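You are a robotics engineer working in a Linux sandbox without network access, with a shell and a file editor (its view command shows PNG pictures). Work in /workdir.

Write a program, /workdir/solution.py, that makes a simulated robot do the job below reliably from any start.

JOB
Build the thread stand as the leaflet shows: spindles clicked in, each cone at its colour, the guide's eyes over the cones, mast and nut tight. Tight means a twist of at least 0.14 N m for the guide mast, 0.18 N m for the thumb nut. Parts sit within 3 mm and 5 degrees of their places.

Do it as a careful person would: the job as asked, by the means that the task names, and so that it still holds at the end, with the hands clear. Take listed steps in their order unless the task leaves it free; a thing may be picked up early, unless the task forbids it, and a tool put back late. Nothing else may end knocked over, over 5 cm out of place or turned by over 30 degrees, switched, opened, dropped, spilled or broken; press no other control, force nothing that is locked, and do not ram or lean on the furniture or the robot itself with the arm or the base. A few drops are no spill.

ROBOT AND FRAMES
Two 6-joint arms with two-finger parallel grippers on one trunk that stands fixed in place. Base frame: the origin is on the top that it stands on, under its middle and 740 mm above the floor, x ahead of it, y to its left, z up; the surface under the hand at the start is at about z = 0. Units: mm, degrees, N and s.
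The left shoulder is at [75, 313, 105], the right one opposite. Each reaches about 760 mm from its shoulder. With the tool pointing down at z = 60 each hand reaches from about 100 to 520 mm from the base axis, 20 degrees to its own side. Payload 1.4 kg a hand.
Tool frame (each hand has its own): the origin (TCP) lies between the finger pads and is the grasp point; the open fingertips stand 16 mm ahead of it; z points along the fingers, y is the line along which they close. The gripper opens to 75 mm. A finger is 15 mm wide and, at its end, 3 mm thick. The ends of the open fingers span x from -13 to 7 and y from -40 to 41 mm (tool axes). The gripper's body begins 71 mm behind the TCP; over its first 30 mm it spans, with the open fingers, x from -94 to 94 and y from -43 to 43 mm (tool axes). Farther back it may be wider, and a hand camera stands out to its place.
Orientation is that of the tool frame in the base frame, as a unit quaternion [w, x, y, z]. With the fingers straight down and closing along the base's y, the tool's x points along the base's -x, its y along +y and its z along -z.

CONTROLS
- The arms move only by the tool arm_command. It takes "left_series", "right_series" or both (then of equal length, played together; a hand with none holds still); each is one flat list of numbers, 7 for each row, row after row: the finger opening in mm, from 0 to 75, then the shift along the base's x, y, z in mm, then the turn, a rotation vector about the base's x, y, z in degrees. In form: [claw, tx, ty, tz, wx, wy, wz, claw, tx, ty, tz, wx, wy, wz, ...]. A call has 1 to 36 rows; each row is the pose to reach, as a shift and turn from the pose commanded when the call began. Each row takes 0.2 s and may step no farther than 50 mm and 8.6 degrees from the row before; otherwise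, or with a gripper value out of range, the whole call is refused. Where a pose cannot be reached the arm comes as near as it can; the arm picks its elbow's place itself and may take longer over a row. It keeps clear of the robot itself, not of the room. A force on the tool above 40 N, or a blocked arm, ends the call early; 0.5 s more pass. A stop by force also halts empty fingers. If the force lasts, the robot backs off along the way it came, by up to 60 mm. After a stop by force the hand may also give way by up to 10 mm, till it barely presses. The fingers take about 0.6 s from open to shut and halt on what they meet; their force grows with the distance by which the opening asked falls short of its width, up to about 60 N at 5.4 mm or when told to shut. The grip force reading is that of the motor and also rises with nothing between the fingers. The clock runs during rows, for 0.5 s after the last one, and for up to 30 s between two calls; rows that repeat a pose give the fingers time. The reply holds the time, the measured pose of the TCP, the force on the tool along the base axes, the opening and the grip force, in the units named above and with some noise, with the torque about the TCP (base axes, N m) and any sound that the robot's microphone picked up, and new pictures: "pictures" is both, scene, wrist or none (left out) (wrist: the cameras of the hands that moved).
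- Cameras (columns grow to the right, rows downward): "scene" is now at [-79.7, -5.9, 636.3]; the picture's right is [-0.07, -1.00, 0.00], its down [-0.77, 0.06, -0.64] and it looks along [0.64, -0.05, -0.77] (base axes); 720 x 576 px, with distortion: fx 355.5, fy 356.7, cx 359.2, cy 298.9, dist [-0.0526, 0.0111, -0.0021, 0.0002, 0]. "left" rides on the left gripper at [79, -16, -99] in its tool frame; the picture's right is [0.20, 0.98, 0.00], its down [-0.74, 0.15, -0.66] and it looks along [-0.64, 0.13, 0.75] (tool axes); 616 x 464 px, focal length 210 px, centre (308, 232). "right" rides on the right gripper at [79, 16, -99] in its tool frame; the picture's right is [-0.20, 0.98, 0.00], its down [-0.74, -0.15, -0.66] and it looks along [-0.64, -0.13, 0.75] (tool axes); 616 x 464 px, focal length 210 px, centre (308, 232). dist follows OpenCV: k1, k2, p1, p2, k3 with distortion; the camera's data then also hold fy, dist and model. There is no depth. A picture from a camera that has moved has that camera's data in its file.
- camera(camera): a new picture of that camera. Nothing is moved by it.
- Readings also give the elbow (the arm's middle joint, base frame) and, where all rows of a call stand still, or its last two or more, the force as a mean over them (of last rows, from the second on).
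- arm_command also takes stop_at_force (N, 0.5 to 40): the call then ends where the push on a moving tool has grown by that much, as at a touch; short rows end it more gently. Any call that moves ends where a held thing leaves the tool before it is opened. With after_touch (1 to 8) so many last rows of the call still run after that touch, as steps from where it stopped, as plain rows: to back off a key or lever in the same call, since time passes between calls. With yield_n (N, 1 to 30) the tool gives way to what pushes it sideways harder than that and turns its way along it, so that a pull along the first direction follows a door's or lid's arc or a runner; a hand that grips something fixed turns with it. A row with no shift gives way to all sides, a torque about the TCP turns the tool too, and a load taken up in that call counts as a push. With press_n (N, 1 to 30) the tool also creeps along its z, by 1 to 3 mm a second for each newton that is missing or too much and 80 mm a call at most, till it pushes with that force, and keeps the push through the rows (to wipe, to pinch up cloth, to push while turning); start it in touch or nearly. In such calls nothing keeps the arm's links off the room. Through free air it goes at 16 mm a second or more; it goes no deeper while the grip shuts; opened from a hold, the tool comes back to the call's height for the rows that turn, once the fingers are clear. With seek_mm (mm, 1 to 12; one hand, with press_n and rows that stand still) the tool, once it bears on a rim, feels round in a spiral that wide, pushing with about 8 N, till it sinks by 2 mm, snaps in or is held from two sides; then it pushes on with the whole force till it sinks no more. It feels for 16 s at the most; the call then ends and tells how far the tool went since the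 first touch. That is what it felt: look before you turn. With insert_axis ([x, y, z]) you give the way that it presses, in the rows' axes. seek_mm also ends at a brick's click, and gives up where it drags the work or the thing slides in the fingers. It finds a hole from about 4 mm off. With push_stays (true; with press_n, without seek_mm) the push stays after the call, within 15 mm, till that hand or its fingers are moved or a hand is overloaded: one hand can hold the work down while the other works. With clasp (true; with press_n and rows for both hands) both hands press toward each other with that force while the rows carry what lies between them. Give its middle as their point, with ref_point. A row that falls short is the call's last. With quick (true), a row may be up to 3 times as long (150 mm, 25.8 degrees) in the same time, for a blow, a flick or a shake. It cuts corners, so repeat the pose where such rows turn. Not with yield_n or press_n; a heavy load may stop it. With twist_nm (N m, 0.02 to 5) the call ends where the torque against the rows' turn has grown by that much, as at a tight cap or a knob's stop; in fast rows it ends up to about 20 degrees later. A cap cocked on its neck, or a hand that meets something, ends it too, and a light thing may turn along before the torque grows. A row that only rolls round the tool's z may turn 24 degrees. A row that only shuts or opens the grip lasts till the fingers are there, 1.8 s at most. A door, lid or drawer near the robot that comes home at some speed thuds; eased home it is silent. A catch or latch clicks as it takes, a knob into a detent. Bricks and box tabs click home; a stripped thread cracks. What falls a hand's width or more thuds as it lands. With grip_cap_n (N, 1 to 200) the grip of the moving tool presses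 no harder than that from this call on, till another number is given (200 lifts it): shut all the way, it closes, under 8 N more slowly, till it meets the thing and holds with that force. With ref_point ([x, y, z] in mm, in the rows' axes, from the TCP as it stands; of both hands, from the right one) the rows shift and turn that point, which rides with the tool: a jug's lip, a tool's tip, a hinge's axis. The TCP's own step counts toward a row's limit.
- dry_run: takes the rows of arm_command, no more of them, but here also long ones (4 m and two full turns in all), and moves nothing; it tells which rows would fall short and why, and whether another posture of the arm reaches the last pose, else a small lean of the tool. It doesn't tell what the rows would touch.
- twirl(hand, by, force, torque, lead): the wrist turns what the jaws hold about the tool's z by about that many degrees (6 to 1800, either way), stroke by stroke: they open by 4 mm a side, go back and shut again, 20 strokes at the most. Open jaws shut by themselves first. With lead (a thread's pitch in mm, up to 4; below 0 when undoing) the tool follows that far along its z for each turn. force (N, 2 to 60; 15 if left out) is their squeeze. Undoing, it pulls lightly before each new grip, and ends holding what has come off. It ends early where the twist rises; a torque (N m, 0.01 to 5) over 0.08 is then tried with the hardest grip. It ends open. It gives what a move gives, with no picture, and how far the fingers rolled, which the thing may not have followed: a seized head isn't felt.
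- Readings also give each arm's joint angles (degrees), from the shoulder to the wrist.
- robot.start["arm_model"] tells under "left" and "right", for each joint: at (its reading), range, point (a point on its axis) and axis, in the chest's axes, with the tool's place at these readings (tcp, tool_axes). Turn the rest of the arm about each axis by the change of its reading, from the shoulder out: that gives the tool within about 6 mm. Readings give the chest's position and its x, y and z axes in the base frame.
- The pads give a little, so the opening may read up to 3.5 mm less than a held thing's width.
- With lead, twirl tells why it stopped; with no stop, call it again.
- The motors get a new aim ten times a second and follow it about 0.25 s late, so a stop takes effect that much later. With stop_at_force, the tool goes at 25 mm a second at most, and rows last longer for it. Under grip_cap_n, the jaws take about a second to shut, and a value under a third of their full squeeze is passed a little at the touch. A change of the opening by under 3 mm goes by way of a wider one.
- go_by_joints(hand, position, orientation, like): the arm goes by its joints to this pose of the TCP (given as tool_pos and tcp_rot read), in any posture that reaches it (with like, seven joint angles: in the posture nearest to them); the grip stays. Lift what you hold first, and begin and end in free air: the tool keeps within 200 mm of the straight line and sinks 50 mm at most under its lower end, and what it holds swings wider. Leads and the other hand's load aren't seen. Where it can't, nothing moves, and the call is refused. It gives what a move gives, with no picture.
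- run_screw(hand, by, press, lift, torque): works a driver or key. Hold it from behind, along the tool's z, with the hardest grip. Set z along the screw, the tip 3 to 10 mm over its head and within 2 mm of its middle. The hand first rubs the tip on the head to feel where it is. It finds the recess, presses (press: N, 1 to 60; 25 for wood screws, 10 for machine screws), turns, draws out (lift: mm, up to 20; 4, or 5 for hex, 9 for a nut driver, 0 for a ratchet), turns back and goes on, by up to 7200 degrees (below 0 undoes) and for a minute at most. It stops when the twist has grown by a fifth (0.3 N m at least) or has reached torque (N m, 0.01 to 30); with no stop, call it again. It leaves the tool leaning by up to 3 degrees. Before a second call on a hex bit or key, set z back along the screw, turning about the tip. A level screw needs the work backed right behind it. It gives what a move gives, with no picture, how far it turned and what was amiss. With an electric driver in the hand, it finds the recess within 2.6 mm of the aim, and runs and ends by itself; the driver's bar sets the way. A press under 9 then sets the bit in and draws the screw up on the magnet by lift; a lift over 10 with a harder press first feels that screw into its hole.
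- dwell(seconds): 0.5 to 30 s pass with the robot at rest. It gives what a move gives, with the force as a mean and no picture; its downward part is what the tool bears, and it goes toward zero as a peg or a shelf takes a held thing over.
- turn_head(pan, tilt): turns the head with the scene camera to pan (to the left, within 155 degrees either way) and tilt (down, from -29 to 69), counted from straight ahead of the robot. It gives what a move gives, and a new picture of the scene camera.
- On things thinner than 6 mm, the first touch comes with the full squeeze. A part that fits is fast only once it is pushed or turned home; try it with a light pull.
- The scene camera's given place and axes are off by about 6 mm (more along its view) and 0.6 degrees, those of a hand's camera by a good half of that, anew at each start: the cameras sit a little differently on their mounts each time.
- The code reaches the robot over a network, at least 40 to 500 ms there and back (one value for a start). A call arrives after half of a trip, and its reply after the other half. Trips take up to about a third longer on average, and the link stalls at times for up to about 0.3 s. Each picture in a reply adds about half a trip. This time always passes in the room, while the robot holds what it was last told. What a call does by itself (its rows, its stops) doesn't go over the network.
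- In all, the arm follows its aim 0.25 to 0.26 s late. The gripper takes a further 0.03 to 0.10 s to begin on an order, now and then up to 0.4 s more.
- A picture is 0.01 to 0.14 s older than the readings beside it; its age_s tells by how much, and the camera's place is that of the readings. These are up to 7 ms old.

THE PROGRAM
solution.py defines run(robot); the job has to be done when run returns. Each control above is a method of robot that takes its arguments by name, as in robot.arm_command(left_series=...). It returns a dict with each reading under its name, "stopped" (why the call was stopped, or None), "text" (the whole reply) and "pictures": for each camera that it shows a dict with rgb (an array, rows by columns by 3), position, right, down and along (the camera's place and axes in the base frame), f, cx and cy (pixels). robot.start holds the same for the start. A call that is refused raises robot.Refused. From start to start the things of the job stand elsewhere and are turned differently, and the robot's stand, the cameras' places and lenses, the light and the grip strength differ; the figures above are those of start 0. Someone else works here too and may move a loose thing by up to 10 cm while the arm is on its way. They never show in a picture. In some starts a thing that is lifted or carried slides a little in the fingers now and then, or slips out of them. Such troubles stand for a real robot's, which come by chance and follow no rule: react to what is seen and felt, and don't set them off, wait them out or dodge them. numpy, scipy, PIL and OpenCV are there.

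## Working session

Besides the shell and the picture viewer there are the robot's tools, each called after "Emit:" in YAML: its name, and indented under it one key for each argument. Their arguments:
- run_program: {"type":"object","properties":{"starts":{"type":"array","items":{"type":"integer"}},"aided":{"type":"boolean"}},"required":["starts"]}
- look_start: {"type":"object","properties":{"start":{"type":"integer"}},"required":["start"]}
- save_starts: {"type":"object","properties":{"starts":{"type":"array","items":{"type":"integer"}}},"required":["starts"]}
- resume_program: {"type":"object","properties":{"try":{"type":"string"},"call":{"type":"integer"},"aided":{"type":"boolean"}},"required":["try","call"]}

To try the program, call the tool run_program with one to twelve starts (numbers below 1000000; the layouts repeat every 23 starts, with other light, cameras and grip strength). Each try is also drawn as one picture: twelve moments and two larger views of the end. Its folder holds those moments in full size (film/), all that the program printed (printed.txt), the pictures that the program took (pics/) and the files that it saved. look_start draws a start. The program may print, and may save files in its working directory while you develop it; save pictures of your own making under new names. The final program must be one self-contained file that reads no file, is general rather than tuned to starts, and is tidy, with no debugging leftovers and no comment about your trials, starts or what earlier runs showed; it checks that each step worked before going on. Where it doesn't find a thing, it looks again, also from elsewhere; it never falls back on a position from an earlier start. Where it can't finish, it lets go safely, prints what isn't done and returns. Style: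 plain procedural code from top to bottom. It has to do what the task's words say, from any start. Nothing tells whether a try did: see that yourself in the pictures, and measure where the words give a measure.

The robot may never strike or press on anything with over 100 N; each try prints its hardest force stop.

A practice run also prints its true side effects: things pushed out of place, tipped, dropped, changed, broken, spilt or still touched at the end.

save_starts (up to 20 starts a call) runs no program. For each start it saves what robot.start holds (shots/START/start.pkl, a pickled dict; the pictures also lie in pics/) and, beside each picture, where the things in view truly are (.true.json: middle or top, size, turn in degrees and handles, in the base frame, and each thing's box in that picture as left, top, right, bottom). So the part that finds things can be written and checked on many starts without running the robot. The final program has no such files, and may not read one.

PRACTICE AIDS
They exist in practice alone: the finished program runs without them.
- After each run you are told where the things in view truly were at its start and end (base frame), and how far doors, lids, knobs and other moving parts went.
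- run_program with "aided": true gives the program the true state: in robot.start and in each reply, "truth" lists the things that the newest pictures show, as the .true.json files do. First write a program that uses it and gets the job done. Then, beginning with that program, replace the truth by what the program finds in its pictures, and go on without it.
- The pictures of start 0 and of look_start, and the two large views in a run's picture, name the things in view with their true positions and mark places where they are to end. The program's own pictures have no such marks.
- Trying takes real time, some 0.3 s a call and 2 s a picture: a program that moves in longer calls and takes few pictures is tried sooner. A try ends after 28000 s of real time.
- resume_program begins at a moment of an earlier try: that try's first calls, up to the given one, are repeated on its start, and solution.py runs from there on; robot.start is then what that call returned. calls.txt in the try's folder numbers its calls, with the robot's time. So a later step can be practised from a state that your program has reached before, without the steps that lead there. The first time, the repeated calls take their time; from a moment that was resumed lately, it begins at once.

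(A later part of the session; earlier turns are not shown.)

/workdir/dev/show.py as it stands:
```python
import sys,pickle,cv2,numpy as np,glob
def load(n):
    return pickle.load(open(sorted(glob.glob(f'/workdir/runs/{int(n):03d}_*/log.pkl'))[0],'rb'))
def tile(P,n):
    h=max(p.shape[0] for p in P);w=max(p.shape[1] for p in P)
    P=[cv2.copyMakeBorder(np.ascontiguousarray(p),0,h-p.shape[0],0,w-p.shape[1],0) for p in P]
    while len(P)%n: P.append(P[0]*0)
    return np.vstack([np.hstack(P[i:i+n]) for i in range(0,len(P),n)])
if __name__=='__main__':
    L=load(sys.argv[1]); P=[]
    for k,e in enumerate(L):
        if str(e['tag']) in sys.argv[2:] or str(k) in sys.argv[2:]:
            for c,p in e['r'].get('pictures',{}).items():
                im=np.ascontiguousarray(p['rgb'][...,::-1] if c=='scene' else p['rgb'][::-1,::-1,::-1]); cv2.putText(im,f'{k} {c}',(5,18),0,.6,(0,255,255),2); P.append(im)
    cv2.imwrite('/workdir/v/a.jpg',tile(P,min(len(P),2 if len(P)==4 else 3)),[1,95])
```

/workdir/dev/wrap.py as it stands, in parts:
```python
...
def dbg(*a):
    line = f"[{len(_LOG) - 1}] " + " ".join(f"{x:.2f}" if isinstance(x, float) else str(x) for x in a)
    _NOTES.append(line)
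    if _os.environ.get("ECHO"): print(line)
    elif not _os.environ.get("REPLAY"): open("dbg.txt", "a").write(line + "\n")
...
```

Emit:
run_program:
  starts: [47,48,53,54,59,63,73,74,79,83,84,85]

```text
start 47: the program ran to its end; ended at 1652 s after 820 calls; force stops 0; side effects: none; picture: runs/018_start47/film.png
truly, at the start (base frame, mm): felt pad middle [174.0, -6.0, 5.0], turned -160.0 degrees; cone adapter middle [168.0, 142.0, 17.0], turned -6.0 degrees; red overlock cone middle [394.0, -170.0, 53.0], turned -63.0 degrees; felt pad middle [205.0, 389.0, 5.0], turned -35.0 degrees; cone adapter middle [310.0, 436.0, 17.0], turned -168.0 degrees; blue overlock cone middle [435.0, -262.0, 53.0], turned -4.0 degrees; felt pad middle [436.0, 554.0, 5.0], turned 137.0 degrees; cone adapter middle [150.0, 263.0, 17.0], turned -107.0 degrees; yellow overlock cone middle [421.0, -375.0, 53.0], turned 49.0 degrees; felt pad middle [406.0, 247.0, 5.0], turned 49.0 degrees; cone adapter middle [514.0, 466.0, 17.0], turned 117.0 degrees; green overlock cone middle [475.0, -181.0, 53.0], turned -87.0 degrees; thread guide middle [166.0, -151.0, 8.0], turned -165.0 degrees; spindle middle [505.0, 367.0, 62.0], turned -63.0 degrees; spindle middle [525.0, 327.0, 62.0], turned -63.0 degrees; spindle middle [545.0, 288.0, 62.0], turned -63.0 degrees
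truly, at the end (base frame, mm): felt pad middle [410.0, 106.0, 22.0], turned 152.0 degrees; red overlock cone middle [408.0, 107.0, 80.0], turned -78.0 degrees; felt pad middle [298.0, -6.0, 22.0], turned -110.0 degrees; blue overlock cone middle [409.0, -7.0, 80.0], turned 70.0 degrees; felt pad middle [298.0, 106.0, 22.0], turned 30.0 degrees; yellow overlock cone middle [298.0, 106.0, 80.0], turned 95.0 degrees; felt pad middle [410.0, -6.0, 22.0], turned 38.0 degrees; green overlock cone middle [296.0, -7.0, 80.0], turned -58.0 degrees; thread guide middle [355.0, 50.0, 190.0], turned -90.0 degrees; guide mast middle [354.0, 50.0, 113.0], turned 108.0 degrees; thumb nut middle [354.0, 50.0, 210.0], turned 17.0 degrees
Done: mast.
Done: spindles.
Done: felt pads.
Done: adapters.
Done: cones.
Done: guide.
Done: thumb nut.
calls 821 cpu 82 real 3252

start 48: the program ran to its end; ended at 1751 s after 931 calls; force stops 0; side effects: none; picture: runs/018_start48/film.png
truly, at the start (base frame, mm): felt pad middle [462.0, 187.0, 5.0], turned 173.0 degrees; cone adapter middle [280.0, 459.0, 17.0], turned 159.0 degrees; red overlock cone middle [478.0, -203.0, 53.0], turned -64.0 degrees; felt pad middle [220.0, 568.0, 5.0], turned 63.0 degrees; cone adapter middle [138.0, 239.0, 17.0], turned -142.0 degrees; blue overlock cone middle [343.0, -410.0, 53.0], turned 88.0 degrees; felt pad middle [224.0, 278.0, 5.0], turned 6.0 degrees; cone adapter middle [277.0, 348.0, 17.0], turned 103.0 degrees; yellow overlock cone middle [625.0, -269.0, 53.0], turned -153.0 degrees; felt pad middle [534.0, 447.0, 5.0], turned -164.0 degrees; cone adapter middle [171.0, 449.0, 17.0], turned -111.0 degrees; green overlock cone middle [489.0, -16.0, 53.0],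 turned -95.0 degrees; thread guide middle [210.0, -104.0, 8.0], turned -76.0 degrees; spindle middle [402.0, 428.0, 62.0], turned -77.0 degrees; spindle middle [412.0, 385.0, 62.0], turned -77.0 degrees; spindle middle [424.0, 340.0, 62.0], turned -78.0 degrees
truly, at the end (base frame, mm): felt pad middle [248.0, 156.0, 22.0], turned -172.0 degrees; red overlock cone middle [359.0, 156.0, 80.0], turned -78.0 degrees; felt pad middle [360.0, 156.0, 22.0], turned 2.0 degrees; blue overlock cone middle [360.0, 44.0, 80.0], turned 178.0 degrees; felt pad middle [360.0, 44.0, 22.0], turned -39.0 degrees; yellow overlock cone middle [248.0, 157.0, 80.0], turned -138.0 degrees; felt pad middle [248.0, 44.0, 22.0], turned -119.0 degrees; green overlock cone middle [247.0, 44.0, 80.0], turned -65.0 degrees; thread guide middle [305.0, 100.0, 190.0], turned -91.0 degrees; guide mast middle [304.0, 100.0, 113.0], turned -110.0 degrees; thumb nut middle [304.0, 100.0, 210.0], turned -152.0 degrees
Trying again, as the mast jams before it is down.
Done: mast.
Done: spindles.
Done: felt pads.
Done: adapters.
Done: cones.
Done: guide.
Trying again, as the nut is not where it was.
Done: thumb nut.
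calls 932 cpu 93 real 3496

start 53: the program ran to its end; ended at 1775 s after 796 calls; force stops 0; side effects: none; picture: runs/018_start53/film.png
truly, at the start (base frame, mm): cone adapter middle [307.0, 301.0, 17.0], turned -91.0 degrees; red overlock cone middle [444.0, -342.0, 53.0], turned -24.0 degrees; felt pad middle [172.0, 303.0, 5.0], turned 62.0 degrees; cone adapter middle [333.0, 223.0, 17.0], turned 115.0 degrees; blue overlock cone middle [429.0, -443.0, 53.0], turned -116.0 degrees; felt pad middle [181.0, 33.0, 5.0], turned -2.0 degrees; cone adapter middle [444.0, 439.0, 17.0], turned -175.0 degrees; yellow overlock cone middle [518.0, -484.0, 53.0], turned 60.0 degrees; felt pad middle [547.0, 34.0, 5.0], turned -44.0 degrees; cone adapter middle [570.0, 304.0, 17.0], turned -35.0 degrees; green overlock cone middle [475.0, -225.0, 53.0], turned 142.0 degrees; thread guide middle [308.0, -288.0, 8.0], turned -100.0 degrees; spindle middle [447.0, 234.0, 62.0], turned -89.0 degrees; spindle middle [447.0, 190.0, 62.0], turned -89.0 degrees; spindle middle [448.0, 146.0, 62.0], turned -89.0 degrees; spindle middle [449.0, 102.0, 62.0], turned -89.0 degrees
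truly, at the end (base frame, mm): felt pad middle [410.0, 6.0, 22.0], turned 168.0 degrees; cone adapter middle [298.0, 6.0, 44.0], turned -140.0 degrees; red overlock cone middle [408.0, 5.0, 80.0], turned 4.0 degrees; felt pad middle [298.0, -106.0, 22.0], turned 178.0 degrees; cone adapter middle [410.0, -106.0, 44.0], turned 147.0 degrees; blue overlock cone middle [409.0, -108.0, 80.0], turned -41.0 degrees; felt pad middle [410.0, -107.0, 22.0], turned 12.0 degrees; cone adapter middle [409.0, 6.0, 44.0], turned 78.0 degrees; yellow overlock cone middle [299.0, 7.0, 80.0], turned 120.0 degrees; felt pad middle [298.0, 6.0, 22.0], turned -14.0 degrees; cone adapter middle [298.0, -107.0, 44.0], turned -23.0 degrees; green overlock cone middle [297.0, -107.0, 80.0], turned 170.0 degrees; thread guide middle [354.0, -50.0, 190.0], turned -90.0 degrees; spindle middle [410.0, 6.0, 59.0], turned -120.0 degrees; spindle middle [298.0, 6.0, 59.0], turned 141.0 degrees; spindle middle [298.0, -106.0, 59.0], turned -90.0 degrees
Done: mast.
Trying again, as the left arm was stopped: stopped in row 6 (left hand): the held thing left the tool; the commanded pose is now the measured one.
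Done: spindles.
Done: felt pads.
Done: adapters.
Done: cones.
Done: guide.
Done: thumb nut.
calls 797 cpu 95 real 3434

start 54: the program ran to its end; ended at 2030 s after 948 calls; force stops 0; side effects: none; picture: runs/018_start54/film.png
truly, at the start (base frame, mm): felt pad middle [157.0, 200.0, 5.0], turned -58.0 degrees; cone adapter middle [263.0, 303.0, 17.0], turned 144.0 degrees; red overlock cone middle [470.0, -321.0, 53.0], turned -69.0 degrees; felt pad middle [615.0, 334.0, 5.0], turned -86.0 degrees; cone adapter middle [375.0, 403.0, 17.0], turned 146.0 degrees; blue overlock cone middle [428.0, -446.0, 53.0], turned 86.0 degrees; felt pad middle [523.0, 228.0, 5.0], turned 100.0 degrees; cone adapter middle [510.0, 411.0, 17.0], turned -154.0 degrees; yellow overlock cone middle [597.0, -312.0, 53.0], turned -76.0 degrees; felt pad middle [179.0, 81.0, 5.0], turned 87.0 degrees; cone adapter middle [340.0, 293.0, 17.0], turned -85.0 degrees; green overlock cone middle [519.0, -222.0, 53.0], turned -110.0 degrees; thread guide middle [319.0, -285.0, 8.0], turned -118.0 degrees; spindle middle [432.0, 265.0, 62.0], turned -87.0 degrees; spindle middle [439.0, 216.0, 62.0], turned -87.0 degrees; spindle middle [442.0, 172.0, 62.0], turned -87.0 degrees
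truly, at the end (base frame, mm): felt pad middle [297.0, -106.0, 22.0], turned -92.0 degrees; red overlock cone middle [409.0, 8.0, 80.0], turned -41.0 degrees; felt pad middle [409.0, 7.0, 22.0], turned -162.0 degrees; blue overlock cone middle [410.0, -106.0, 80.0], turned 177.0 degrees; felt pad middle [298.0, 7.0, 22.0], turned 57.0 degrees; yellow overlock cone middle [299.0, 6.0, 80.0], turned -46.0 degrees; felt pad middle [410.0, -106.0, 22.0], turned 117.0 degrees; green overlock cone middle [298.0, -105.0, 80.0], turned -81.0 degrees; thread guide middle [355.0, -51.0, 190.0], turned -91.0 degrees; guide mast middle [354.0, -50.0, 113.0], turned 154.0 degrees; thumb nut middle [354.0, -50.0, 210.0], turned -41.0 degrees
Done: mast.
Done: spindles.
Trying again, as the pad is not where it was.
Done: felt pads.
Done: adapters.
Done: cones.
Done: guide.
Done: thumb nut.
calls 949 cpu 96 real 3958

start 59: the program ran to its end; ended at 1378 s after 517 calls; force stops 0; side effects: none; picture: runs/018_start59/film.png
truly, at the start (base frame, mm): felt pad middle [450.0, 280.0, 5.0], turned 95.0 degrees; cone adapter middle [207.0, 759.0, 17.0], turned -46.0 degrees; red overlock cone middle [492.0, 8.0, 53.0], turned 65.0 degrees; felt pad middle [193.0, 610.0, 5.0], turned 73.0 degrees; cone adapter middle [95.0, 504.0, 17.0], turned -11.0 degrees; blue overlock cone middle [275.0, -50.0, 53.0], turned -90.0 degrees; felt pad middle [469.0, 362.0, 5.0], turned -1.0 degrees; cone adapter middle [182.0, 445.0, 17.0], turned 56.0 degrees; yellow overlock cone middle [310.0, -145.0, 53.0], turned -102.0 degrees; felt pad middle [287.0, 696.0, 5.0], turned -30.0 degrees; cone adapter middle [481.0, 553.0, 17.0], turned -16.0 degrees; green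 overlock cone middle [374.0, 81.0, 53.0], turned -117.0 degrees; thread guide middle [232.0, 90.0, 8.0], turned -99.0 degrees; spindle middle [401.0, 644.0, 62.0], turned -90.0 degrees; spindle middle [401.0, 600.0, 62.0], turned -90.0 degrees; spindle middle [400.0, 556.0, 62.0], turned -90.0 degrees
truly, at the end (base frame, mm): felt pad middle [450.0, 280.0, 5.0], turned 95.0 degrees; cone adapter middle [207.0, 759.0, 17.0], turned -46.0 degrees; red overlock cone middle [492.0, 8.0, 53.0], turned 65.0 degrees; felt pad middle [193.0, 610.0, 5.0], turned 73.0 degrees; cone adapter middle [95.0, 504.0, 17.0], turned -11.0 degrees; blue overlock cone middle [275.0, -50.0, 53.0], turned -90.0 degrees; felt pad middle [469.0, 362.0, 5.0], turned -1.0 degrees; cone adapter middle [182.0, 445.0, 17.0], turned 56.0 degrees; yellow overlock cone middle [310.0, -145.0, 53.0], turned -102.0 degrees; felt pad middle [287.0, 696.0, 5.0], turned -30.0 degrees; cone adapter middle [487.0, 551.0, 17.0], turned -15.0 degrees; green overlock cone middle [374.0, 81.0, 53.0], turned -117.0 degrees; thread guide middle [232.0, 90.0, 8.0], turned -99.0 degrees; spindle middle [310.0, 356.0, 59.0], turned 175.0 degrees; spindle middle [473.0, 619.0, 6.0], turned -19.0 degrees; spindle middle [470.0, 574.0, 6.0], turned -19.0 degrees
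Trying again, as the left arm was stopped: stopped in row 9 (left hand): the held thing left the tool; the commanded pose is now the measured one.
Done: mast.
Trying again, as the rack came up with the spindle.
Trying again, as the fingers missed the spindle.
Trying again, as the rack came up with the spindle.
Trying again, as the spindle is not where it was.
Trying again, as the spindle is not where it was.
Trying again, as the spindle is not where it was.
Trying again, as the spindle is not where it was.
Trying again, as the spindle is not where it was.
Trying again, as the spindle is not where it was.
Trying again, as the spindle is not where it was.
Trying again, as the spindle is not where it was.
Trying again, as the fingers missed the spindle.
Trying again, as the fingers missed the spindle.
Trying again, as the fingers missed the spindle.
Trying again, as the fingers missed the spindle.
Trying again, as the spindle is not where it was.
Stopped, as the spindle could not be put in its place. Not done: spindles, felt pads, adapters, cones, guide, thumb nut.
calls 518 cpu 388 real 2006

start 63: the program ran to its end; ended at 1192 s after 535 calls; force stops 0; side effects: none; picture: runs/018_start63/film.png
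truly, at the start (base frame, mm): felt pad middle [243.0, 357.0, 5.0], turned 126.0 degrees; cone adapter middle [331.0, 476.0, 17.0], turned -145.0 degrees; red overlock cone middle [603.0, -165.0, 53.0], turned 161.0 degrees; cone adapter middle [208.0, 581.0, 17.0], turned 170.0 degrees; blue overlock cone middle [447.0, -129.0, 53.0], turned 105.0 degrees; felt pad middle [527.0, 100.0, 5.0], turned -19.0 degrees; cone adapter middle [318.0, 603.0, 17.0], turned -56.0 degrees; yellow overlock cone middle [543.0, -260.0, 53.0], turned -83.0 degrees; felt pad middle [541.0, 191.0, 5.0], turned -124.0 degrees; cone adapter middle [401.0, 466.0, 17.0], turned -6.0 degrees; green overlock cone middle [544.0, -11.0, 53.0], turned 43.0 degrees; thread guide middle [304.0, -96.0, 8.0], turned -97.0 degrees; spindle middle [475.0, 478.0, 62.0], turned -92.0 degrees; spindle middle [473.0, 434.0, 62.0], turned -92.0 degrees; spindle middle [472.0, 390.0, 62.0], turned -92.0 degrees; spindle middle [470.0, 346.0, 62.0], turned -92.0 degrees
truly, at the end (base frame, mm): felt pad middle [410.0, 44.0, 22.0], turned 50.0 degrees; cone adapter middle [298.0, 156.0, 44.0], turned 156.0 degrees; red overlock cone middle [663.0, -209.0, 23.0], turned -113.0 degrees; felt pad middle [298.0, 44.0, 22.0], turned -177.0 degrees; cone adapter middle [410.0, 45.0, 44.0], turned 80.0 degrees; blue overlock cone middle [447.0, -129.0, 53.0], turned 105.0 degrees; felt pad middle [297.0, 156.0, 22.0], turned 27.0 degrees; cone adapter middle [409.0, 156.0, 44.0], turned 169.0 degrees; yellow overlock cone middle [543.0, -260.0, 53.0], turned -83.0 degrees; felt pad middle [410.0, 156.0, 22.0], turned 176.0 degrees; cone adapter middle [298.0, 44.0, 44.0], turned -20.0 degrees; green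 overlock cone middle [544.0, -11.0, 53.0], turned 43.0 degrees; thread guide middle [304.0, -96.0, 8.0], turned -97.0 degrees; spindle middle [298.0, 44.0, 59.0], turned -135.0 degrees; spindle middle [298.0, 156.0, 59.0], turned 179.0 degrees; spindle middle [410.0, 44.0, 59.0], turned -121.0 degrees
Done: mast.
Done: spindles.
Done: felt pads.
Done: adapters.
Trying again, as the left arm was stopped: stopped in row 11 (left hand): the held thing left the tool; the commanded pose is now the measured one.
Trying again, as there is no way to get hold of the red.
Trying again, as there is no way to get hold of the red.
Trying again, as there is no way to get hold of the red.
Trying again, as there is no way to get hold of the red.
Trying again, as there is no way to get hold of the red.
Trying again, as there is no way to get hold of the red.
Trying again, as there is no way to get hold of the red.
Trying again, as there is no way to get hold of the red.
Trying again, as there is no way to get hold of the red.
Trying again, as there is no way to get hold of the red.
Trying again, as there is no way to get hold of the red.
Stopped, as the red could not be put in its place. Not done: cones, guide, thumb nut.
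calls 536 cpu 155 real 1927

start 73: the program ran to its end; ended at 1454 s after 801 calls; force stops 0; side effects: none; picture: runs/018_start73/film.png
truly, at the start (base frame, mm): felt pad middle [264.0, 482.0, 5.0], turned 58.0 degrees; red overlock cone middle [425.0, 3.0, 53.0], turned -97.0 degrees; felt pad middle [131.0, 423.0, 5.0], turned 69.0 degrees; cone adapter middle [277.0, 598.0, 17.0], turned -175.0 degrees; blue overlock cone middle [324.0, -131.0, 53.0], turned 40.0 degrees; felt pad middle [254.0, 682.0, 5.0], turned 122.0 degrees; cone adapter middle [336.0, 632.0, 17.0], turned -33.0 degrees; yellow overlock cone middle [503.0, -5.0, 53.0], turned -172.0 degrees; felt pad middle [153.0, 656.0, 5.0], turned -84.0 degrees; green overlock cone middle [356.0, 129.0, 53.0], turned 51.0 degrees; thread guide middle [168.0, 74.0, 8.0], turned 148.0 degrees; spindle middle [433.0, 600.0, 62.0], turned -87.0 degrees; spindle middle [435.0, 556.0, 62.0], turned -87.0 degrees; spindle middle [437.0, 512.0, 62.0], turned -87.0 degrees; spindle middle [439.0, 468.0, 62.0], turned -87.0 degrees; guide mast middle [198.0, -93.0, 96.0], turned 82.0 degrees
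truly, at the end (base frame, mm): felt pad middle [360.0, 244.0, 22.0], turned 14.0 degrees; red overlock cone middle [359.0, 354.0, 80.0], turned -50.0 degrees; felt pad middle [249.0, 244.0, 22.0], turned -97.0 degrees; blue overlock cone middle [360.0, 243.0, 80.0], turned 71.0 degrees; felt pad middle [248.0, 356.0, 22.0], turned 32.0 degrees; yellow overlock cone middle [247.0, 356.0, 80.0], turned -159.0 degrees; felt pad middle [359.0, 356.0, 22.0], turned -159.0 degrees; green overlock cone middle [248.0, 242.0, 80.0], turned 66.0 degrees; thread guide middle [303.0, 300.0, 190.0], turned -180.0 degrees; guide mast middle [304.0, 300.0, 113.0], turned 158.0 degrees; thumb nut middle [304.0, 300.0, 210.0], turned -50.0 degrees
Done: mast.
Done: spindles.
Done: felt pads.
Done: adapters.
Done: cones.
Done: guide.
Done: thumb nut.
calls 802 cpu 76 real 3022

start 74: the program ran to its end; ended at 1613 s after 876 calls; force stops 0; side effects: none; picture: runs/018_start74/film.png
truly, at the start (base frame, mm): felt pad middle [538.0, 158.0, 5.0], turned -120.0 degrees; cone adapter middle [294.0, 582.0, 17.0], turned -6.0 degrees; red overlock cone middle [449.0, -240.0, 53.0], turned -71.0 degrees; felt pad middle [183.0, 233.0, 5.0], turned -10.0 degrees; cone adapter middle [423.0, 350.0, 17.0], turned -93.0 degrees; blue overlock cone middle [372.0, -383.0, 53.0], turned 10.0 degrees; felt pad middle [370.0, 285.0, 5.0], turned 12.0 degrees; cone adapter middle [390.0, 453.0, 17.0], turned -133.0 degrees; yellow overlock cone middle [563.0, -254.0, 53.0], turned -17.0 degrees; felt pad middle [491.0, 559.0, 5.0], turned 34.0 degrees; cone adapter middle [310.0, 206.0, 17.0], turned 148.0 degrees; green overlock cone middle [543.0, 16.0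, 53.0], turned 55.0 degrees; thread guide middle [244.0, -161.0, 8.0], turned -113.0 degrees; spindle middle [484.0, 386.0, 62.0], turned -90.0 degrees; spindle middle [484.0, 342.0, 62.0], turned -90.0 degrees; spindle middle [484.0, 298.0, 62.0], turned -90.0 degrees
truly, at the end (base frame, mm): felt pad middle [298.0, 107.0, 22.0], turned -134.0 degrees; red overlock cone middle [408.0, 107.0, 80.0], turned -71.0 degrees; blue overlock cone middle [409.0, -7.0, 80.0], turned 101.0 degrees; felt pad middle [410.0, 106.0, 22.0], turned -65.0 degrees; yellow overlock cone middle [299.0, 105.0, 80.0], turned -3.0 degrees; felt pad middle [297.0, -6.0, 22.0], turned 35.0 degrees; green overlock cone middle [298.0, -6.0, 80.0], turned 40.0 degrees; thread guide middle [354.0, 49.0, 190.0], turned -86.0 degrees; guide mast middle [354.0, 50.0, 113.0], turned -51.0 degrees; thumb nut middle [354.0, 50.0, 210.0], turned -46.0 degrees
Done: mast.
Done: spindles.
Trying again, as the pad is not where it was.
Done: felt pads.
Done: adapters.
Done: cones.
Done: guide.
Done: thumb nut.
calls 877 cpu 86 real 3291

start 79: the program ran to its end; ended at 1980 s after 859 calls; force stops 0; side effects: none; picture: runs/018_start79/film.png
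truly, at the start (base frame, mm): felt pad middle [291.0, 125.0, 5.0], turned -125.0 degrees; cone adapter middle [175.0, 200.0, 17.0], turned 139.0 degrees; red overlock cone middle [602.0, -313.0, 53.0], turned 72.0 degrees; cone adapter middle [259.0, 321.0, 17.0], turned -65.0 degrees; blue overlock cone middle [468.0, -394.0, 53.0], turned 41.0 degrees; felt pad middle [332.0, 253.0, 5.0], turned -97.0 degrees; cone adapter middle [561.0, 167.0, 17.0], turned 149.0 degrees; yellow overlock cone middle [598.0, -444.0, 53.0], turned -40.0 degrees; felt pad middle [380.0, 486.0, 5.0], turned 25.0 degrees; cone adapter middle [537.0, 343.0, 17.0], turned 103.0 degrees; green overlock cone middle [526.0, -207.0, 53.0], turned 143.0 degrees; thread guide middle [387.0, -243.0, 8.0], turned 82.0 degrees; spindle middle [483.0, 252.0, 62.0], turned -107.0 degrees; spindle middle [471.0, 210.0, 62.0], turned -107.0 degrees; spindle middle [458.0, 168.0, 62.0], turned -107.0 degrees; spindle middle [445.0, 125.0, 62.0], turned -107.0 degrees
truly, at the end (base frame, mm): felt pad middle [410.0, -106.0, 22.0], turned -81.0 degrees; red overlock cone middle [409.0, 6.0, 80.0], turned 57.0 degrees; felt pad middle [298.0, 6.0, 22.0], turned -167.0 degrees; cone adapter middle [297.0, -106.0, 44.0], turned -98.0 degrees; blue overlock cone middle [410.0, -106.0, 80.0], turned 117.0 degrees; felt pad middle [409.0, 6.0, 22.0], turned -172.0 degrees; yellow overlock cone middle [298.0, 5.0, 80.0], turned -10.0 degrees; felt pad middle [298.0, -106.0, 22.0], turned -20.0 degrees; green overlock cone middle [296.0, -107.0, 80.0], turned 174.0 degrees; thread guide middle [355.0, -50.0, 190.0], turned 89.0 degrees; spindle middle [298.0, 6.0, 59.0], turned -151.0 degrees; spindle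 middle [298.0, -106.0, 59.0], turned -151.0 degrees; guide mast middle [354.0, -50.0, 113.0], turned 156.0 degrees; thumb nut middle [354.0, -50.0, 210.0], turned -54.0 degrees
Done: mast.
Done: spindles.
Done: felt pads.
Trying again, as the adapter is not where it was.
Done: adapters.
Done: cones.
Done: guide.
Done: thumb nut.
calls 860 cpu 91 real 3932

start 83: the program ran to its end; ended at 1491 s after 766 calls; force stops 0; side effects: none; picture: runs/018_start83/film.png
truly, at the start (base frame, mm): felt pad middle [273.0, 583.0, 5.0], turned -79.0 degrees; cone adapter middle [616.0, 445.0, 17.0], turned 136.0 degrees; red overlock cone middle [379.0, -250.0, 53.0], turned 179.0 degrees; felt pad middle [329.0, 474.0, 5.0], turned -51.0 degrees; cone adapter middle [474.0, 238.0, 17.0], turned -40.0 degrees; blue overlock cone middle [469.0, -423.0, 53.0], turned 106.0 degrees; felt pad middle [269.0, 262.0, 5.0], turned -1.0 degrees; cone adapter middle [223.0, 448.0, 17.0], turned 160.0 degrees; yellow overlock cone middle [569.0, -277.0, 53.0], turned 51.0 degrees; felt pad middle [253.0, 360.0, 5.0], turned 142.0 degrees; cone adapter middle [502.0, 360.0, 17.0], turned -166.0 degrees; green overlock cone middle [471.0, -153.0, 53.0], turned 178.0 degrees; thread guide middle [141.0, -80.0, 8.0], turned 96.0 degrees; spindle middle [421.0, 447.0, 62.0], turned -94.0 degrees; spindle middle [418.0, 403.0, 62.0], turned -94.0 degrees; spindle middle [413.0, 366.0, 62.0], turned -94.0 degrees
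truly, at the end (base frame, mm): felt pad middle [410.0, 106.0, 22.0], turned 150.0 degrees; red overlock cone middle [410.0, 107.0, 80.0], turned 178.0 degrees; felt pad middle [298.0, 106.0, 22.0], turned -169.0 degrees; blue overlock cone middle [409.0, -8.0, 80.0], turned -163.0 degrees; felt pad middle [410.0, -6.0, 22.0], turned 30.0 degrees; yellow overlock cone middle [298.0, 106.0, 80.0], turned 66.0 degrees; felt pad middle [298.0, -6.0, 22.0], turned 113.0 degrees; green overlock cone middle [298.0, -6.0, 80.0], turned -153.0 degrees; thread guide middle [354.0, 50.0, 190.0], turned -180.0 degrees; guide mast middle [354.0, 50.0, 113.0], turned -143.0 degrees; thumb nut middle [354.0, 50.0, 210.0], turned 102.0 degrees
Done: mast.
Done: spindles.
Done: felt pads.
Done: adapters.
Done: cones.
Done: guide.
Done: thumb nut.
calls 767 cpu 76 real 2946

start 84: the program ran to its end; ended at 2882 s after 1398 calls; force stops 0; side effects: none; picture: runs/018_start84/film.png
truly, at the start (base frame, mm): felt pad middle [483.0, 332.0, 5.0], turned -106.0 degrees; cone adapter middle [214.0, 662.0, 17.0], turned 160.0 degrees; red overlock cone middle [419.0, -60.0, 53.0], turned -67.0 degrees; felt pad middle [368.0, 496.0, 5.0], turned -175.0 degrees; cone adapter middle [137.0, 530.0, 17.0], turned -28.0 degrees; blue overlock cone middle [270.0, -94.0, 53.0], turned 57.0 degrees; felt pad middle [474.0, 188.0, 5.0], turned -102.0 degrees; cone adapter middle [532.0, 651.0, 17.0], turned 169.0 degrees; yellow overlock cone middle [476.0, -149.0, 53.0], turned 26.0 degrees; felt pad middle [138.0, 444.0, 5.0], turned -28.0 degrees; green overlock cone middle [401.0, 50.0, 53.0], turned 4.0 degrees; thread guide middle [280.0, 50.0, 8.0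], turned -80.0 degrees; spindle middle [485.0, 550.0, 62.0], turned -99.0 degrees; spindle middle [478.0, 507.0, 62.0], turned -99.0 degrees; spindle middle [471.0, 463.0, 62.0], turned -99.0 degrees; spindle middle [464.0, 420.0, 62.0], turned -99.0 degrees
truly, at the end (base frame, mm): felt pad middle [248.0, 307.0, 22.0], turned -106.0 degrees; red overlock cone middle [360.0, 306.0, 80.0], turned -82.0 degrees; felt pad middle [360.0, 306.0, 22.0], turned 154.0 degrees; blue overlock cone middle [362.0, 195.0, 80.0], turned 92.0 degrees; felt pad middle [248.0, 194.0, 22.0], turned -117.0 degrees; yellow overlock cone middle [248.0, 306.0, 80.0], turned 102.0 degrees; felt pad middle [361.0, 195.0, 22.0], turned -131.0 degrees; green overlock cone middle [247.0, 193.0, 80.0], turned 19.0 degrees; thread guide middle [304.0, 251.0, 190.0], turned -90.0 degrees; guide mast middle [304.0, 250.0, 113.0], turned -169.0 degrees; thumb nut middle [322.0, 184.0, 32.0], turned 100.0 degrees
Done: mast.
Done: spindles.
Done: felt pads.
Done: adapters.
Trying again, as the left arm was stopped: stopped in row 9 (left hand): the held thing left the tool; the commanded pose is now the measured one.
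Done: cones.
Done: guide.
Trying again, as the left arm was stopped: stopped in row 24 (left hand): the held thing left the tool; the commanded pose is now the measured one.
Trying again, as no nut is to be found.
Trying again, as no nut is to be found.
Trying again, as no nut is to be found.
Trying again, as no nut is to be found.
Trying again, as no nut is to be found.
Trying again, as no nut is to be found.
Trying again, as no nut is to be found.
Trying again, as no nut is to be found.
Trying again, as no nut is to be found.
Trying again, as no nut is to be found.
Trying again, as no nut is to be found.
Stopped, as the nut could not be put in its place. Not done: thumb nut.
calls 1399 cpu 159 real 3733

start 85: the program ran to its end; ended at 2498 s after 1316 calls; force stops 1, the hardest at 40 N; side effects: none; picture: runs/018_start85/film.png
truly, at the start (base frame, mm): felt pad middle [154.0, 144.0, 5.0], turned 124.0 degrees; cone adapter middle [216.0, 394.0, 17.0], turned -70.0 degrees; red overlock cone middle [477.0, -362.0, 53.0], turned -29.0 degrees; felt pad middle [549.0, 73.0, 5.0], turned 11.0 degrees; cone adapter middle [380.0, 253.0, 17.0], turned -93.0 degrees; blue overlock cone middle [359.0, -380.0, 53.0], turned 155.0 degrees; felt pad middle [526.0, -24.0, 5.0], turned -138.0 degrees; cone adapter middle [234.0, 248.0, 17.0], turned -59.0 degrees; yellow overlock cone middle [488.0, -516.0, 53.0], turned -136.0 degrees; felt pad middle [276.0, 148.0, 5.0], turned 141.0 degrees; cone adapter middle [317.0, 303.0, 17.0], turned -179.0 degrees; green overlock cone middle [529.0, -123.0, 53.0], turned -149.0 degrees; thread guide middle [338.0, -238.0, 8.0], turned -87.0 degrees; spindle middle [468.0, 270.0, 62.0], turned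 -99.0 degrees; spindle middle [461.0, 226.0, 62.0], turned -99.0 degrees; spindle middle [454.0, 183.0, 62.0], turned -99.0 degrees
truly, at the end (base frame, mm): felt pad middle [299.0, -106.0, 22.0], turned 49.0 degrees; red overlock cone middle [411.0, 6.0, 80.0], turned 17.0 degrees; felt pad middle [410.0, 7.0, 22.0], turned -77.0 degrees; blue overlock cone middle [411.0, -107.0, 80.0], turned -130.0 degrees; felt pad middle [298.0, 6.0, 22.0], turned -121.0 degrees; yellow overlock cone middle [298.0, 6.0, 80.0], turned -89.0 degrees; felt pad middle [410.0, -106.0, 22.0], turned 171.0 degrees; green overlock cone middle [299.0, -106.0, 80.0], turned -147.0 degrees; thread guide middle [354.0, -49.0, 190.0], turned 1.0 degrees; guide mast middle [355.0, -50.0, 113.0], turned -89.0 degrees; thumb nut middle [355.0, -50.0, 210.0], turned 11.0 degrees
Done: mast.
Trying again, as the spindle does not go on.
Trying again, as the spindle does not go on.
Trying again, as the spindle is not where it was.
Trying again, as the spindle does not go on.
Done: spindles.
Trying again, as the right arm was stopped: stopped in row 3 (right hand): the force on the tool passed its limit at 40 N (the readings are from after the stop); the commanded pose is now the measured one.
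Done: felt pads.
Done: adapters.
Done: cones.
Trying again, as the right arm was stopped: stopped in row 9 (right hand): the held thing left the tool; the commanded pose is now the measured one.
Trying again, as the guide does not go on.
Done: guide.
Done: thumb nut.
calls 1317 cpu 126 real 4602
```

```bash
cd /workdir && grep -v "miss\|travel\|STATE\|stroke\|height" runs/018_start59/dbg.txt | cut -c1-230 | sed -n 20,120p
```

```text
[10]   look scene plate:Y nut:Y guide:Y blue:Y yellow:Y green:Y adapter 0:Y red:Y pad 2:Y pad 1:Y adapter 1:Y mast:Y rack:Y
[10] find adapter 3 scene False (0.41, 0.39, 399, -442, 0, -119) (0.4, 0.35, 588, -571, 0, -89) (0.31, 0.31, 558, -568, 0, -101) (0.26, 0.27, 423, -463, 0, -126)
[12]   look scene plate:Y nut:Y guide:Y blue:Y yellow:Y green:Y adapter 0:Y red:Y pad 2:Y pad 1:Y pad 0:Y pad 3:Y adapter 1:Y adapter 2:Y mast:Y rack:Y
[12] find adapter 3 scene False (0.39, 0.37, 411, -439, 0, -145) (0.37, 0.32, 564, -547, 0, -133) (0.36, 0.35, 582, -565, 0, -122) (0.33, 0.31, 546, -532, 0, -122)
[15]   look left plate:Y(0.98/0.70/0.6/1.3) guide:Y blue:Y green:Y red:Y pad 2:Y adapter 0:Y pad 1:Y
[15] find adapter 3 left False
[18]   look left plate:Y(0.98/0.79/0.9/2.2) pad 2:Y pad 1:Y adapter 0:Y adapter 1:Y pad 0:Y rack:Y
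[18] find adapter 3 left True (0.78, 0.51, 99, 494, 0, 172)
[21]   look left plate:Y(0.98/0.89/0.7/1.0) pad 1:Y adapter 1:Y pad 2:Y guide:Y green:Y nut:Y blue:Y red:Y rack:Y
[24]   look left plate:Y(0.98/0.92/0.5/0.8) pad 2:Y pad 1:Y green:Y adapter 1:Y red:Y rack:Y
[27]   look left plate:Y(0.98/0.88/0.8/0.6) pad 1:Y pad 2:Y guide:Y green:Y nut:Y blue:Y red:Y mast:Y
[30]   look left plate:Y(0.94/0.87/0.7/0.5) adapter 0:Y guide:Y green:Y pad 2:Y pad 1:Y pad 0:Y red:Y pad 3:Y rack:Y
[36]   look right plate:Y(0.94/0.59/1.0/1.5) guide:Y green:Y red:Y pad 2:Y adapter 0:Y pad 1:Y
[39]   look right plate:Y(0.96/0.72/0.9/0.6) nut:Y guide:Y blue:Y green:Y yellow:Y mast:Y
[42]   look right plate:Y(0.83/0.29/1.0/0.9) yellow:Y blue:Y red:Y nut:Y green:Y guide:Y pad 2:Y mast:Y
[45]   look right plate:Y(0.92/0.50/0.6/0.5) yellow:Y blue:Y nut:Y guide:Y green:Y red:Y pad 2:Y
[46]   glance []
[46] PLAN mast left 0.19 40.00 [ 108.01 -137.81   -0.02] [0. 0. 0.]
[52]   look left mast:Y(0.85/0.71/0.7/1.8)
[54]   look left mast:Y(0.78/0.64/0.9/0.9)
[55] gap 26.50 [-0.89 -1.53 -0.22]
[56] STOPPED stopped in row 9 (left hand): the held thing left the tool; the commanded pose is now the measured one
[56] TEXT stopped in row 9 (left hand): the held thing left the tool; the commanded pose is now the measured one
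[57] TROUBLE the left arm was stopped: stopped in row 9 (left hand): the held thing left the tool; the commanded pose is now the measured one
[63]   glance []
[67]   look scene plate:Y nut:Y guide:Y blue:Y yellow:Y green:Y adapter 0:Y red:Y pad 2:Y pad 1:Y pad 0:Y pad 3:Y adapter 1:Y adapter 2:Y rack:Y
[67] find mast scene True (0.98, 0.56, 114, -139, 0, -94) (0.77, 0.53, 207, -572, 91, -2) (0.76, 0.53, 228, -572, 91, -1) (0.65, 0.55, 231, -602, 91, 1)
[68]   glance []
[72]   look left 
[75]   look left 
[78]   look left mast:Y
[78] find mast left True (1.1, 0.69, 111, -136, 0, 108) (1.1, 0.69, 111, -139, 0, 107) (1.1, 0.69, 111, -139, 0, 107) (0.97, 0.61, 93, -151, 0, 109)
[78] PLAN mast left 0.21 40.00 [ 112.5  -138.19   -0.  ] [0. 0. 0.]
[81]   look left mast:Y(0.80/0.65/0.7/1.0)
[83]   look left mast:Y(0.82/0.66/0.9/0.6)
[86] gap 26.50 [ 0.28 -0.15  0.07]
[88]   look left mast:Y(0.78/0.62/0.8/0.8)
[88]   held 26.50 0 [ 0.58  0.95 -0.05 -0.41  0.08  0.06]
[91]   look left mast:Y(0.84/0.65/0.8/0.8) plate:Y(1.00/0.90/0.5/0.3)
[91]   held 26.50 0 [ 0.08  0.09  0.1  -0.04 -0.16  0.03]
[93]   look left mast:Y(0.83/0.63/0.8/0.6) plate:Y(0.99/0.89/0.5/0.3)
[93]   held 26.50 0 [-0.08  0.05  0.12 -0.1  -0.14 -0.08]
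[93]   aim [0. 0.] [0. 0.]
[97]   lowered [ 0.42  0.49 -6.39] [ 0.  -1.4 -1.5]
[98]   look left mast:Y(0.84/0.63/0.8/0.4) plate:Y(0.99/0.89/0.5/0.3)
[98]   held 26.50 0 [ 0.01 -0.   -0.01 -0.06 -0.04 -0.06]
[98]   seen at [ 0.87 -0.33 -5.76] 0.55
[99] screw 4.10 57.67 -56.33
[103]   look left mast:Y(0.78/0.64/1.0/0.3) plate:Y(0.98/0.90/0.5/1.1)
[112]   look left mast:Y(0.79/0.66/1.0/1.0) plate:Y(0.98/0.91/0.5/0.2)
[121]   look left mast:Y(0.79/0.64/1.0/1.0) plate:Y(0.97/0.91/0.5/0.3)
[130]   look left mast:Y(0.79/0.63/1.0/1.0) plate:Y(0.97/0.91/0.5/0.3)
[139]   look left mast:Y(0.80/0.63/0.9/1.1) plate:Y(0.97/0.90/0.5/0.2)
[148]   look left mast:Y(0.84/0.67/1.0/0.9) plate:Y(0.98/0.91/0.5/0.3)
[157]   look left mast:Y(0.80/0.64/1.0/0.8) plate:Y(0.97/0.92/0.5/0.1)
[160] STOPPED stopped in row 7 (left hand): the torque grew by the amount asked; the commanded pose is now the measured one
[160] TEXT stopped in row 7 (left hand): the torque grew by the amount asked; the commanded pose is now the measured one
[163]   twist 0.35 [0.34 0.37 0.67] [ 0.6 -3.7  2.9] -0.24
[166]   look left mast:Y(0.83/0.62/1.0/1.2) plate:Y(0.91/0.88/0.5/0.4)
[168]   look left plate:Y(0.99/0.89/0.2/0.2) mast:Y(0.80/0.63/0.7/0.7)
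[168] PLACED mast True [-0.04  0.03 -0.11] 0.22 -0.00
[169]   glance []
[169] PLAN spindle 0 left 2.75 40.00 [401.69 511.88   8.94] [-56.  56. -11.]
[172]   look left rack:Y(0.79/0.61/1.0/0.4) spindle 0:Y(0.77/0.62/0.9/0.2) adapter 1:Y
[174]   look left spindle 0:Y(0.82/0.65/0.9/0.8)
[177] gap 10.40 [ 0.25  0.24 -0.81]
[177]   draw 0.02 [ 0.23 -0.13  0.01]
[179]   look left spindle 0:Y(0.69/0.52/0.7/0.3)
[179]   held 10.40 0 [ 0.44 -0.2  -0.09  0.1   0.23 -0.04]
[179]   drawn 23.36 [-0.02  0.02 -0.    0.01 -0.01 -0.03] 0
[182]   look left spindle 0:Y(0.86/0.69/0.7/0.2) plate:Y(0.88/0.63/0.9/0.3)
[182]   held 10.40 0 [-0.04 -0.07 -0.05  0.05  0.03 -0.03]
[184]   look left spindle 0:Y(0.90/0.73/0.7/0.5) plate:Y(0.93/0.64/0.9/0.4)
[184]   held 10.40 0 [ 0.17 -0.01 -0.15  0.01  0.17  0.01]
[184]   aim [0. 0.] [0. 0.]
[189]   lowered [-1.85 -2.2  -1.88] [-1.9 -0.7  5.4]
[191]   look left spindle 0:Y(0.89/0.71/0.7/0.4) plate:Y(0.93/0.67/0.9/0.5)
[191]   held 10.40 0 [ 0.05 -0.02 -0.1   0.01  0.09  0.01]
[191]   aim [ 0.04 -0.01] [0. 0.]
[194]   lowered [-0.67 -2.24 -2.09] [-1.8 -0.4  5.6]
[195]   lowered [-0.49 -1.72 -2.42] [-3.9 -0.6 12.1]
[196]   lowered [ 0.7  -1.9  -2.39] [-3.4  0.3 12.9]
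[198]   look left spindle 0:Y(0.91/0.71/0.7/0.4) plate:Y(0.92/0.65/0.9/0.3)
[198]   held 10.40 0 [ 0.02 -0.02 -0.13  0.01  0.09  0.01]
[198]   aim [-0.16  0.41] [0. 0.]
[202]   lowered [-0.31  0.54 -9.96] [ 1.   0.1 -1.2]
[203]   look left spindle 0:Y(0.95/0.78/0.5/0.6) plate:Y(0.93/0.58/0.9/0.5)
[203]   held 10.40 0 [ 0.09  0.   -0.12  0.01 -0.07  0.04]
[203]   seen at [-0.46 -0.15 -9.95] 0.10
[205] TEXT heard: snap
[205]   press 6 [2.7 1.9 7.5] [-0.5   1.88 -1.19]
[209]   look left plate:Y(0.89/0.56/0.8/0.2) spindle 0:Y(0.96/0.76/0.9/0.6) adapter 0:Y
[209] PLACED spindle 0 True [-0.01  0.07 -0.12] 0.14 15.28
[210]   glance []
[210] PLAN spindle 1 left 1.96 20.00 [401.51 555.87   8.99] [ 56.  56. -11.]
[213]   look left rack:Y(0.65/0.50/1.0/0.4) spindle 1:Y(0.95/0.66/0.9/0.2) adapter 1:Y
[215]   look left spindle 1:Y(0.90/0.71/0.9/1.1)
[221] gap 10.40 [ 1.06 -1.16  0.7 ]
[221]   draw 0.02 [ 1.25 -0.22  0.03]
[223]   look left spindle 1:Y(0.85/0.60/0.6/0.9)
[223]   held 10.40 0 [ 0.31 -0.55 -0.36  0.28  0.43 -0.  ]
```

```bash
cd /workdir && cat > dev/lg.sh <<'EOF'
#!/bin/bash
# lg.sh RUN START LO HI [exclude regex]
f=$(printf "/workdir/runs/%03d_start$2/dbg.txt" $1)
awk -v lo=$3 -v hi=$4 '{n=substr($1,2)+0; if(n>=lo&&n<=hi)print}' $f | grep -v "${5:-miss \|travel\|STATE\|stroke\|height\|TEXT stop}" | tr -s ' ' | cut -c1-${W:-190}
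EOF
chmod +x dev/lg.sh; dev/lg.sh 18 59 215 300 "travel\|STATE" | head -70; grep -h "draw" runs/018_*/dbg.txt | tr -s ' ' | paste - - | awk '{print $3, $4,$5,$6,$7,$8,$9,$10,$11}' | awk '$1>0.5 || /drawn 1?[0-9]\./' ; cat dev/crop.py
```

```text
[215] look left spindle 1:Y(0.90/0.71/0.9/1.1)
[215] miss [-0.24 -0.22 1.19] [ 0.36 -0.57 -0.09]
[216] miss [-0.34 -1.06 1.42] [ 0.43 -0.51 -0.01]
[217] miss [ 0.99 -0.51 -1.42] [ 0.49 -0.18 -0.8 ]
[218] miss [0.77 0.17 2.62] [ 0.8 -0.14 -0.63]
[219] miss [ 0.49 -0.41 -1.66] [ 0.46 0.42 -0.09]
[220] miss [ 1.06 -1.16 0.8 ] [ 0.22 -0.04 -0.32]
[221] gap 10.40 [ 1.06 -1.16 0.7 ]
[221] draw 0.02 [ 1.25 -0.22 0.03]
[223] look left spindle 1:Y(0.85/0.60/0.6/0.9)
[223] held 10.40 0 [ 0.31 -0.55 -0.36 0.28 0.43 -0. ]
[223] drawn 7.11 [-2.05 -7.68 21.76 0.45 -0.44 -0.22] 0
[224] TROUBLE the rack came up with the spindle
[227] glance []
[230] look scene plate:Y nut:Y guide:Y blue:Y yellow:Y green:Y adapter 0:Y red:Y pad 2:Y pad 1:Y pad 0:Y pad 3:Y adapter 1:Y adapter 2:Y mast:Y spindle 0:Y rack:Y
[231] glance []
[231] PLAN spindle 1 left 1.95 20.00 [400.69 555.19 9. ] [ 56. 56. -11.]
[234] look left rack:Y(0.47/0.43/1.0/0.6) spindle 1:Y(0.39/0.36/0.9/2.0 SLID) adapter 1:N(0.34/0.29/1.0/1.3)
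[234] find adapter 1 left True (1.13, 0.71, 489, 551, 0, -60)
[237] look left spindle 1:N(0.33/0.34/0.9/0.8 SLID)
[237] miss [ 0.53 1.6 -0.34] [ 0.3 -0.33 -0.19]
[238] miss [0.64 0.3 0.36] [ 0.07 -0.49 -0.16]
[239] TROUBLE the fingers missed the spindle
[242] glance []
[245] look scene plate:Y nut:Y guide:Y blue:Y yellow:Y green:Y adapter 0:Y red:Y pad 2:Y pad 1:Y pad 0:Y pad 3:Y adapter 1:Y adapter 2:Y mast:Y spindle 0:Y rack:Y
[246] glance []
[246] PLAN spindle 2 left 2.12 20.00 [400.96 599.28 9. ] [ 56. 56. -11.]
[249] look left rack:Y(0.47/0.39/0.9/0.5) spindle 2:Y(0.83/0.64/0.4/1.0) adapter 1:Y
[251] look left spindle 2:Y(0.78/0.72/0.4/1.0)
[251] miss [ 0.46 2.27 -0.68] [ 0.13 -0.47 0.21]
[252] miss [1.13 0.65 2.19] [ 0.04 -0.64 -0.22]
[253] miss [ 1.38 -0.2 0.53] [-0.03 -0.4 -0.67]
[254] miss [-1.58 -2.48 -0.03] [-0.49 0.24 -0.45]
[255] miss [1.05 1.24 0.9 ] [ 0.47 -0.17 -0.15]
[256] miss [-3.02 -2.35 -3.19] [-0.36 0.72 0.04]
[257] miss [2.35 1.74 1.06] [ 0.7 -0.54 0.28]
[259] gap 10.70 [0.44 0.55 1.04]
[259] draw 0.32 [ 0.75 -0.24 -0.05]
[261] look left spindle 2:?()
[261] held 10.70 0 [0. 0. 0. 0. 0. 0.]
[261] drawn 2.65 [-1.85 -2.06 21.78 -0.58 3.22 -0.15] 0
[262] TROUBLE the rack came up with the spindle
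[265] glance []
[268] look scene plate:Y nut:Y guide:Y blue:Y yellow:Y green:Y adapter 0:Y red:Y pad 2:Y pad 1:Y pad 0:Y pad 3:Y adapter 1:Y adapter 2:Y mast:Y spindle 0:Y rack:Y
[269] glance []
[269] PLAN spindle 2 left 2.05 20.00 [401.22 599.53 9. ] [ 56. 56. -11.]
[272] look left rack:N(0.35/0.33/0.9/0.7) spindle 2:Y(0.40/0.34/0.7/1.9) adapter 1:Y
[272] find rack left True (0.64, 0.4, 404, 666, 0, -143) (0.6, 0.37, 429, 583, 0, -123) (0.58, 0.36, 407, 721, 0, 45) (0.56, 0.35, 410, 623, 0, 141)
[272] TROUBLE the spindle is not where it was
[275] glance []
[278] look scene plate:Y nut:Y guide:Y blue:Y yellow:Y green:Y adapter 0:Y red:Y pad 2:Y pad 1:Y pad 0:Y pad 3:Y adapter 1:Y adapter 2:Y mast:Y spindle 0:Y rack:Y
[279] glance []
[279] PLAN spindle 1 left 2.37 40.00 [401.85 642.54 9. ] [ 56. 56. -11.]
[282] look left rack:Y(0.42/0.35/0.9/1.6 SLID) spindle 1:Y(0.86/0.66/0.8/0.2) pad 3:Y
[284] look left spindle 1:Y(0.92/0.75/0.9/1.7)
[284] miss [-2.6 4.44 -2.17] [-0.09 -0.04 0.23]
[285] miss [-1.18 -1.28 -1.96] [-0.41 0.3 -0.2 ]
[286] miss [-0.19 -0.11 -0.37] [-0.06 0.03 -0.26]
[287] gap 10.40 [-0.15 -0.16 -0.36]
[287] draw 0.05 [ 0.08 -0.05 0.03]
[289] look left spindle 1:Y(0.89/0.66/0.7/0.5)
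[289] held 10.40 0 [-0.23 -0.11 0.45 -0.02 -0.23 -0.01]
[289] drawn 19.51 [ 0.01 0.02 -0. -0. -0. 0.01] 1
[292] look left spindle 1:Y(0.89/0.65/0.7/0.8) plate:Y(0.98/0.85/0.5/0.3)
[292] held 10.40 0 [ 0.16 -0.08 -0.2 0.04 0.11 -0.11]
[294] look left spindle 1:Y(0.85/0.60/0.7/0.5) plate:Y(0.97/0.82/0.5/0.2)
[294] held 10.40 0 [ 0.05 -0.01 -0.16 0.01 0.05 -0.04]
[294] aim [0. 0.] [0. 0.]
[294] miss [ 2.14 -0.06 1.29] [-0.18 -0.57 -0.3 ]
[295] miss [ 1.37 -0.51 1.16] [-0.27 -0.32 0.22]
0.39 [ 0.06 -0.61 0.15] [261] drawn 18.59 [-2.16
0.09 [ 0.12 -0.33 -0. ] [178] drawn 18.01
7.81 [-0.65 1.56 -0.07] [180] drawn 24.62 [ 0.
0.14 [-0.12 -0.09 0.03] [208] drawn 17.84 [ 0.
0.02 [ 1.25 -0.22 0.03] [223] drawn 7.11 [-2.05
0.32 [ 0.75 -0.24 -0.05] [261] drawn 2.65 [-1.85
0.05 [ 0.08 -0.05 0.03] [289] drawn 19.51 [
0.57 [ 0.32 -0.84 -0.04] [183] drawn 26.00 [-0.04
0.26 [-0.03 0.19 0.11] [250] drawn 18.80 [-3.14 -0.89
0.51 [-0.09 0.17 0.01] [174] drawn 21.30 [-0.01 0.02
0.09 [ 0.21 -0.25 0.01] [278] drawn 18.60 [-0.99
0.13 [-0.12 -0.03 0.08] [152] drawn 16.65 [-0.02 -0.
7.78 [-0.48 1.2 -0.06] [220] drawn 25.44 [-0.02 -0.01
0.09 [ 0.2 -0.2 0.03] [158] drawn 19.65 [-0.03
0.15 [-0.26 0.7 0.18] [234] drawn 18.51 [-3.21 -1.26
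0.12 [-0.32 0.28 -0.01] [154] drawn 17.60 [-0.04 -0.05
"""crop.py mode scale x0 y0 x1 y1 cols RUN:START:i,j,k ... (fractions of the upright picture)"""
import sys,cv2,numpy as np
import rp
from show import tile
mode=sys.argv[1]; s=float(sys.argv[2]); x0,y0,x1,y1=map(float,sys.argv[3:7]); P=[]
def add(t,im):
    h,w=im.shape[:2]; im=np.ascontiguousarray(im[int(h*y0):int(h*y1),int(w*x0):int(w*x1)]); cv2.putText(im,t,(5,18),0,.6,(0,255,255),2); P.append(im)
for a in sys.argv[8:]:
    f,want=a.rsplit(':',1); want=list(map(int,want.split(',')))
    if mode=='raw':
        L,F=rp.pics(rp.folder(f))
        for w in want:
            (i,c),p=max(((k,p) for k,p in F.items() if k[0]<=w),key=lambda x:x[0]); im=cv2.resize(cv2.imread(p),None,fx=s,fy=s,interpolation=cv2.INTER_CUBIC); add(f'{f}:{i}',im if c=='scene' else im[::-1,::-1])
    else: rp.replay(f,max(want),lambda G,i,v: add(f'{f}:{i}',rp.overlay(G,v,s=s)) if i in want else None)
cv2.imwrite('/workdir/v/a.jpg',tile(P,int(sys.argv[7])),[1,92])
```

```bash
cd /workdir/dev && python3 crop.py raw 1 0 0 1 1 3 18:59:213,215,223,234,249,261
```

```text
(no output)
```

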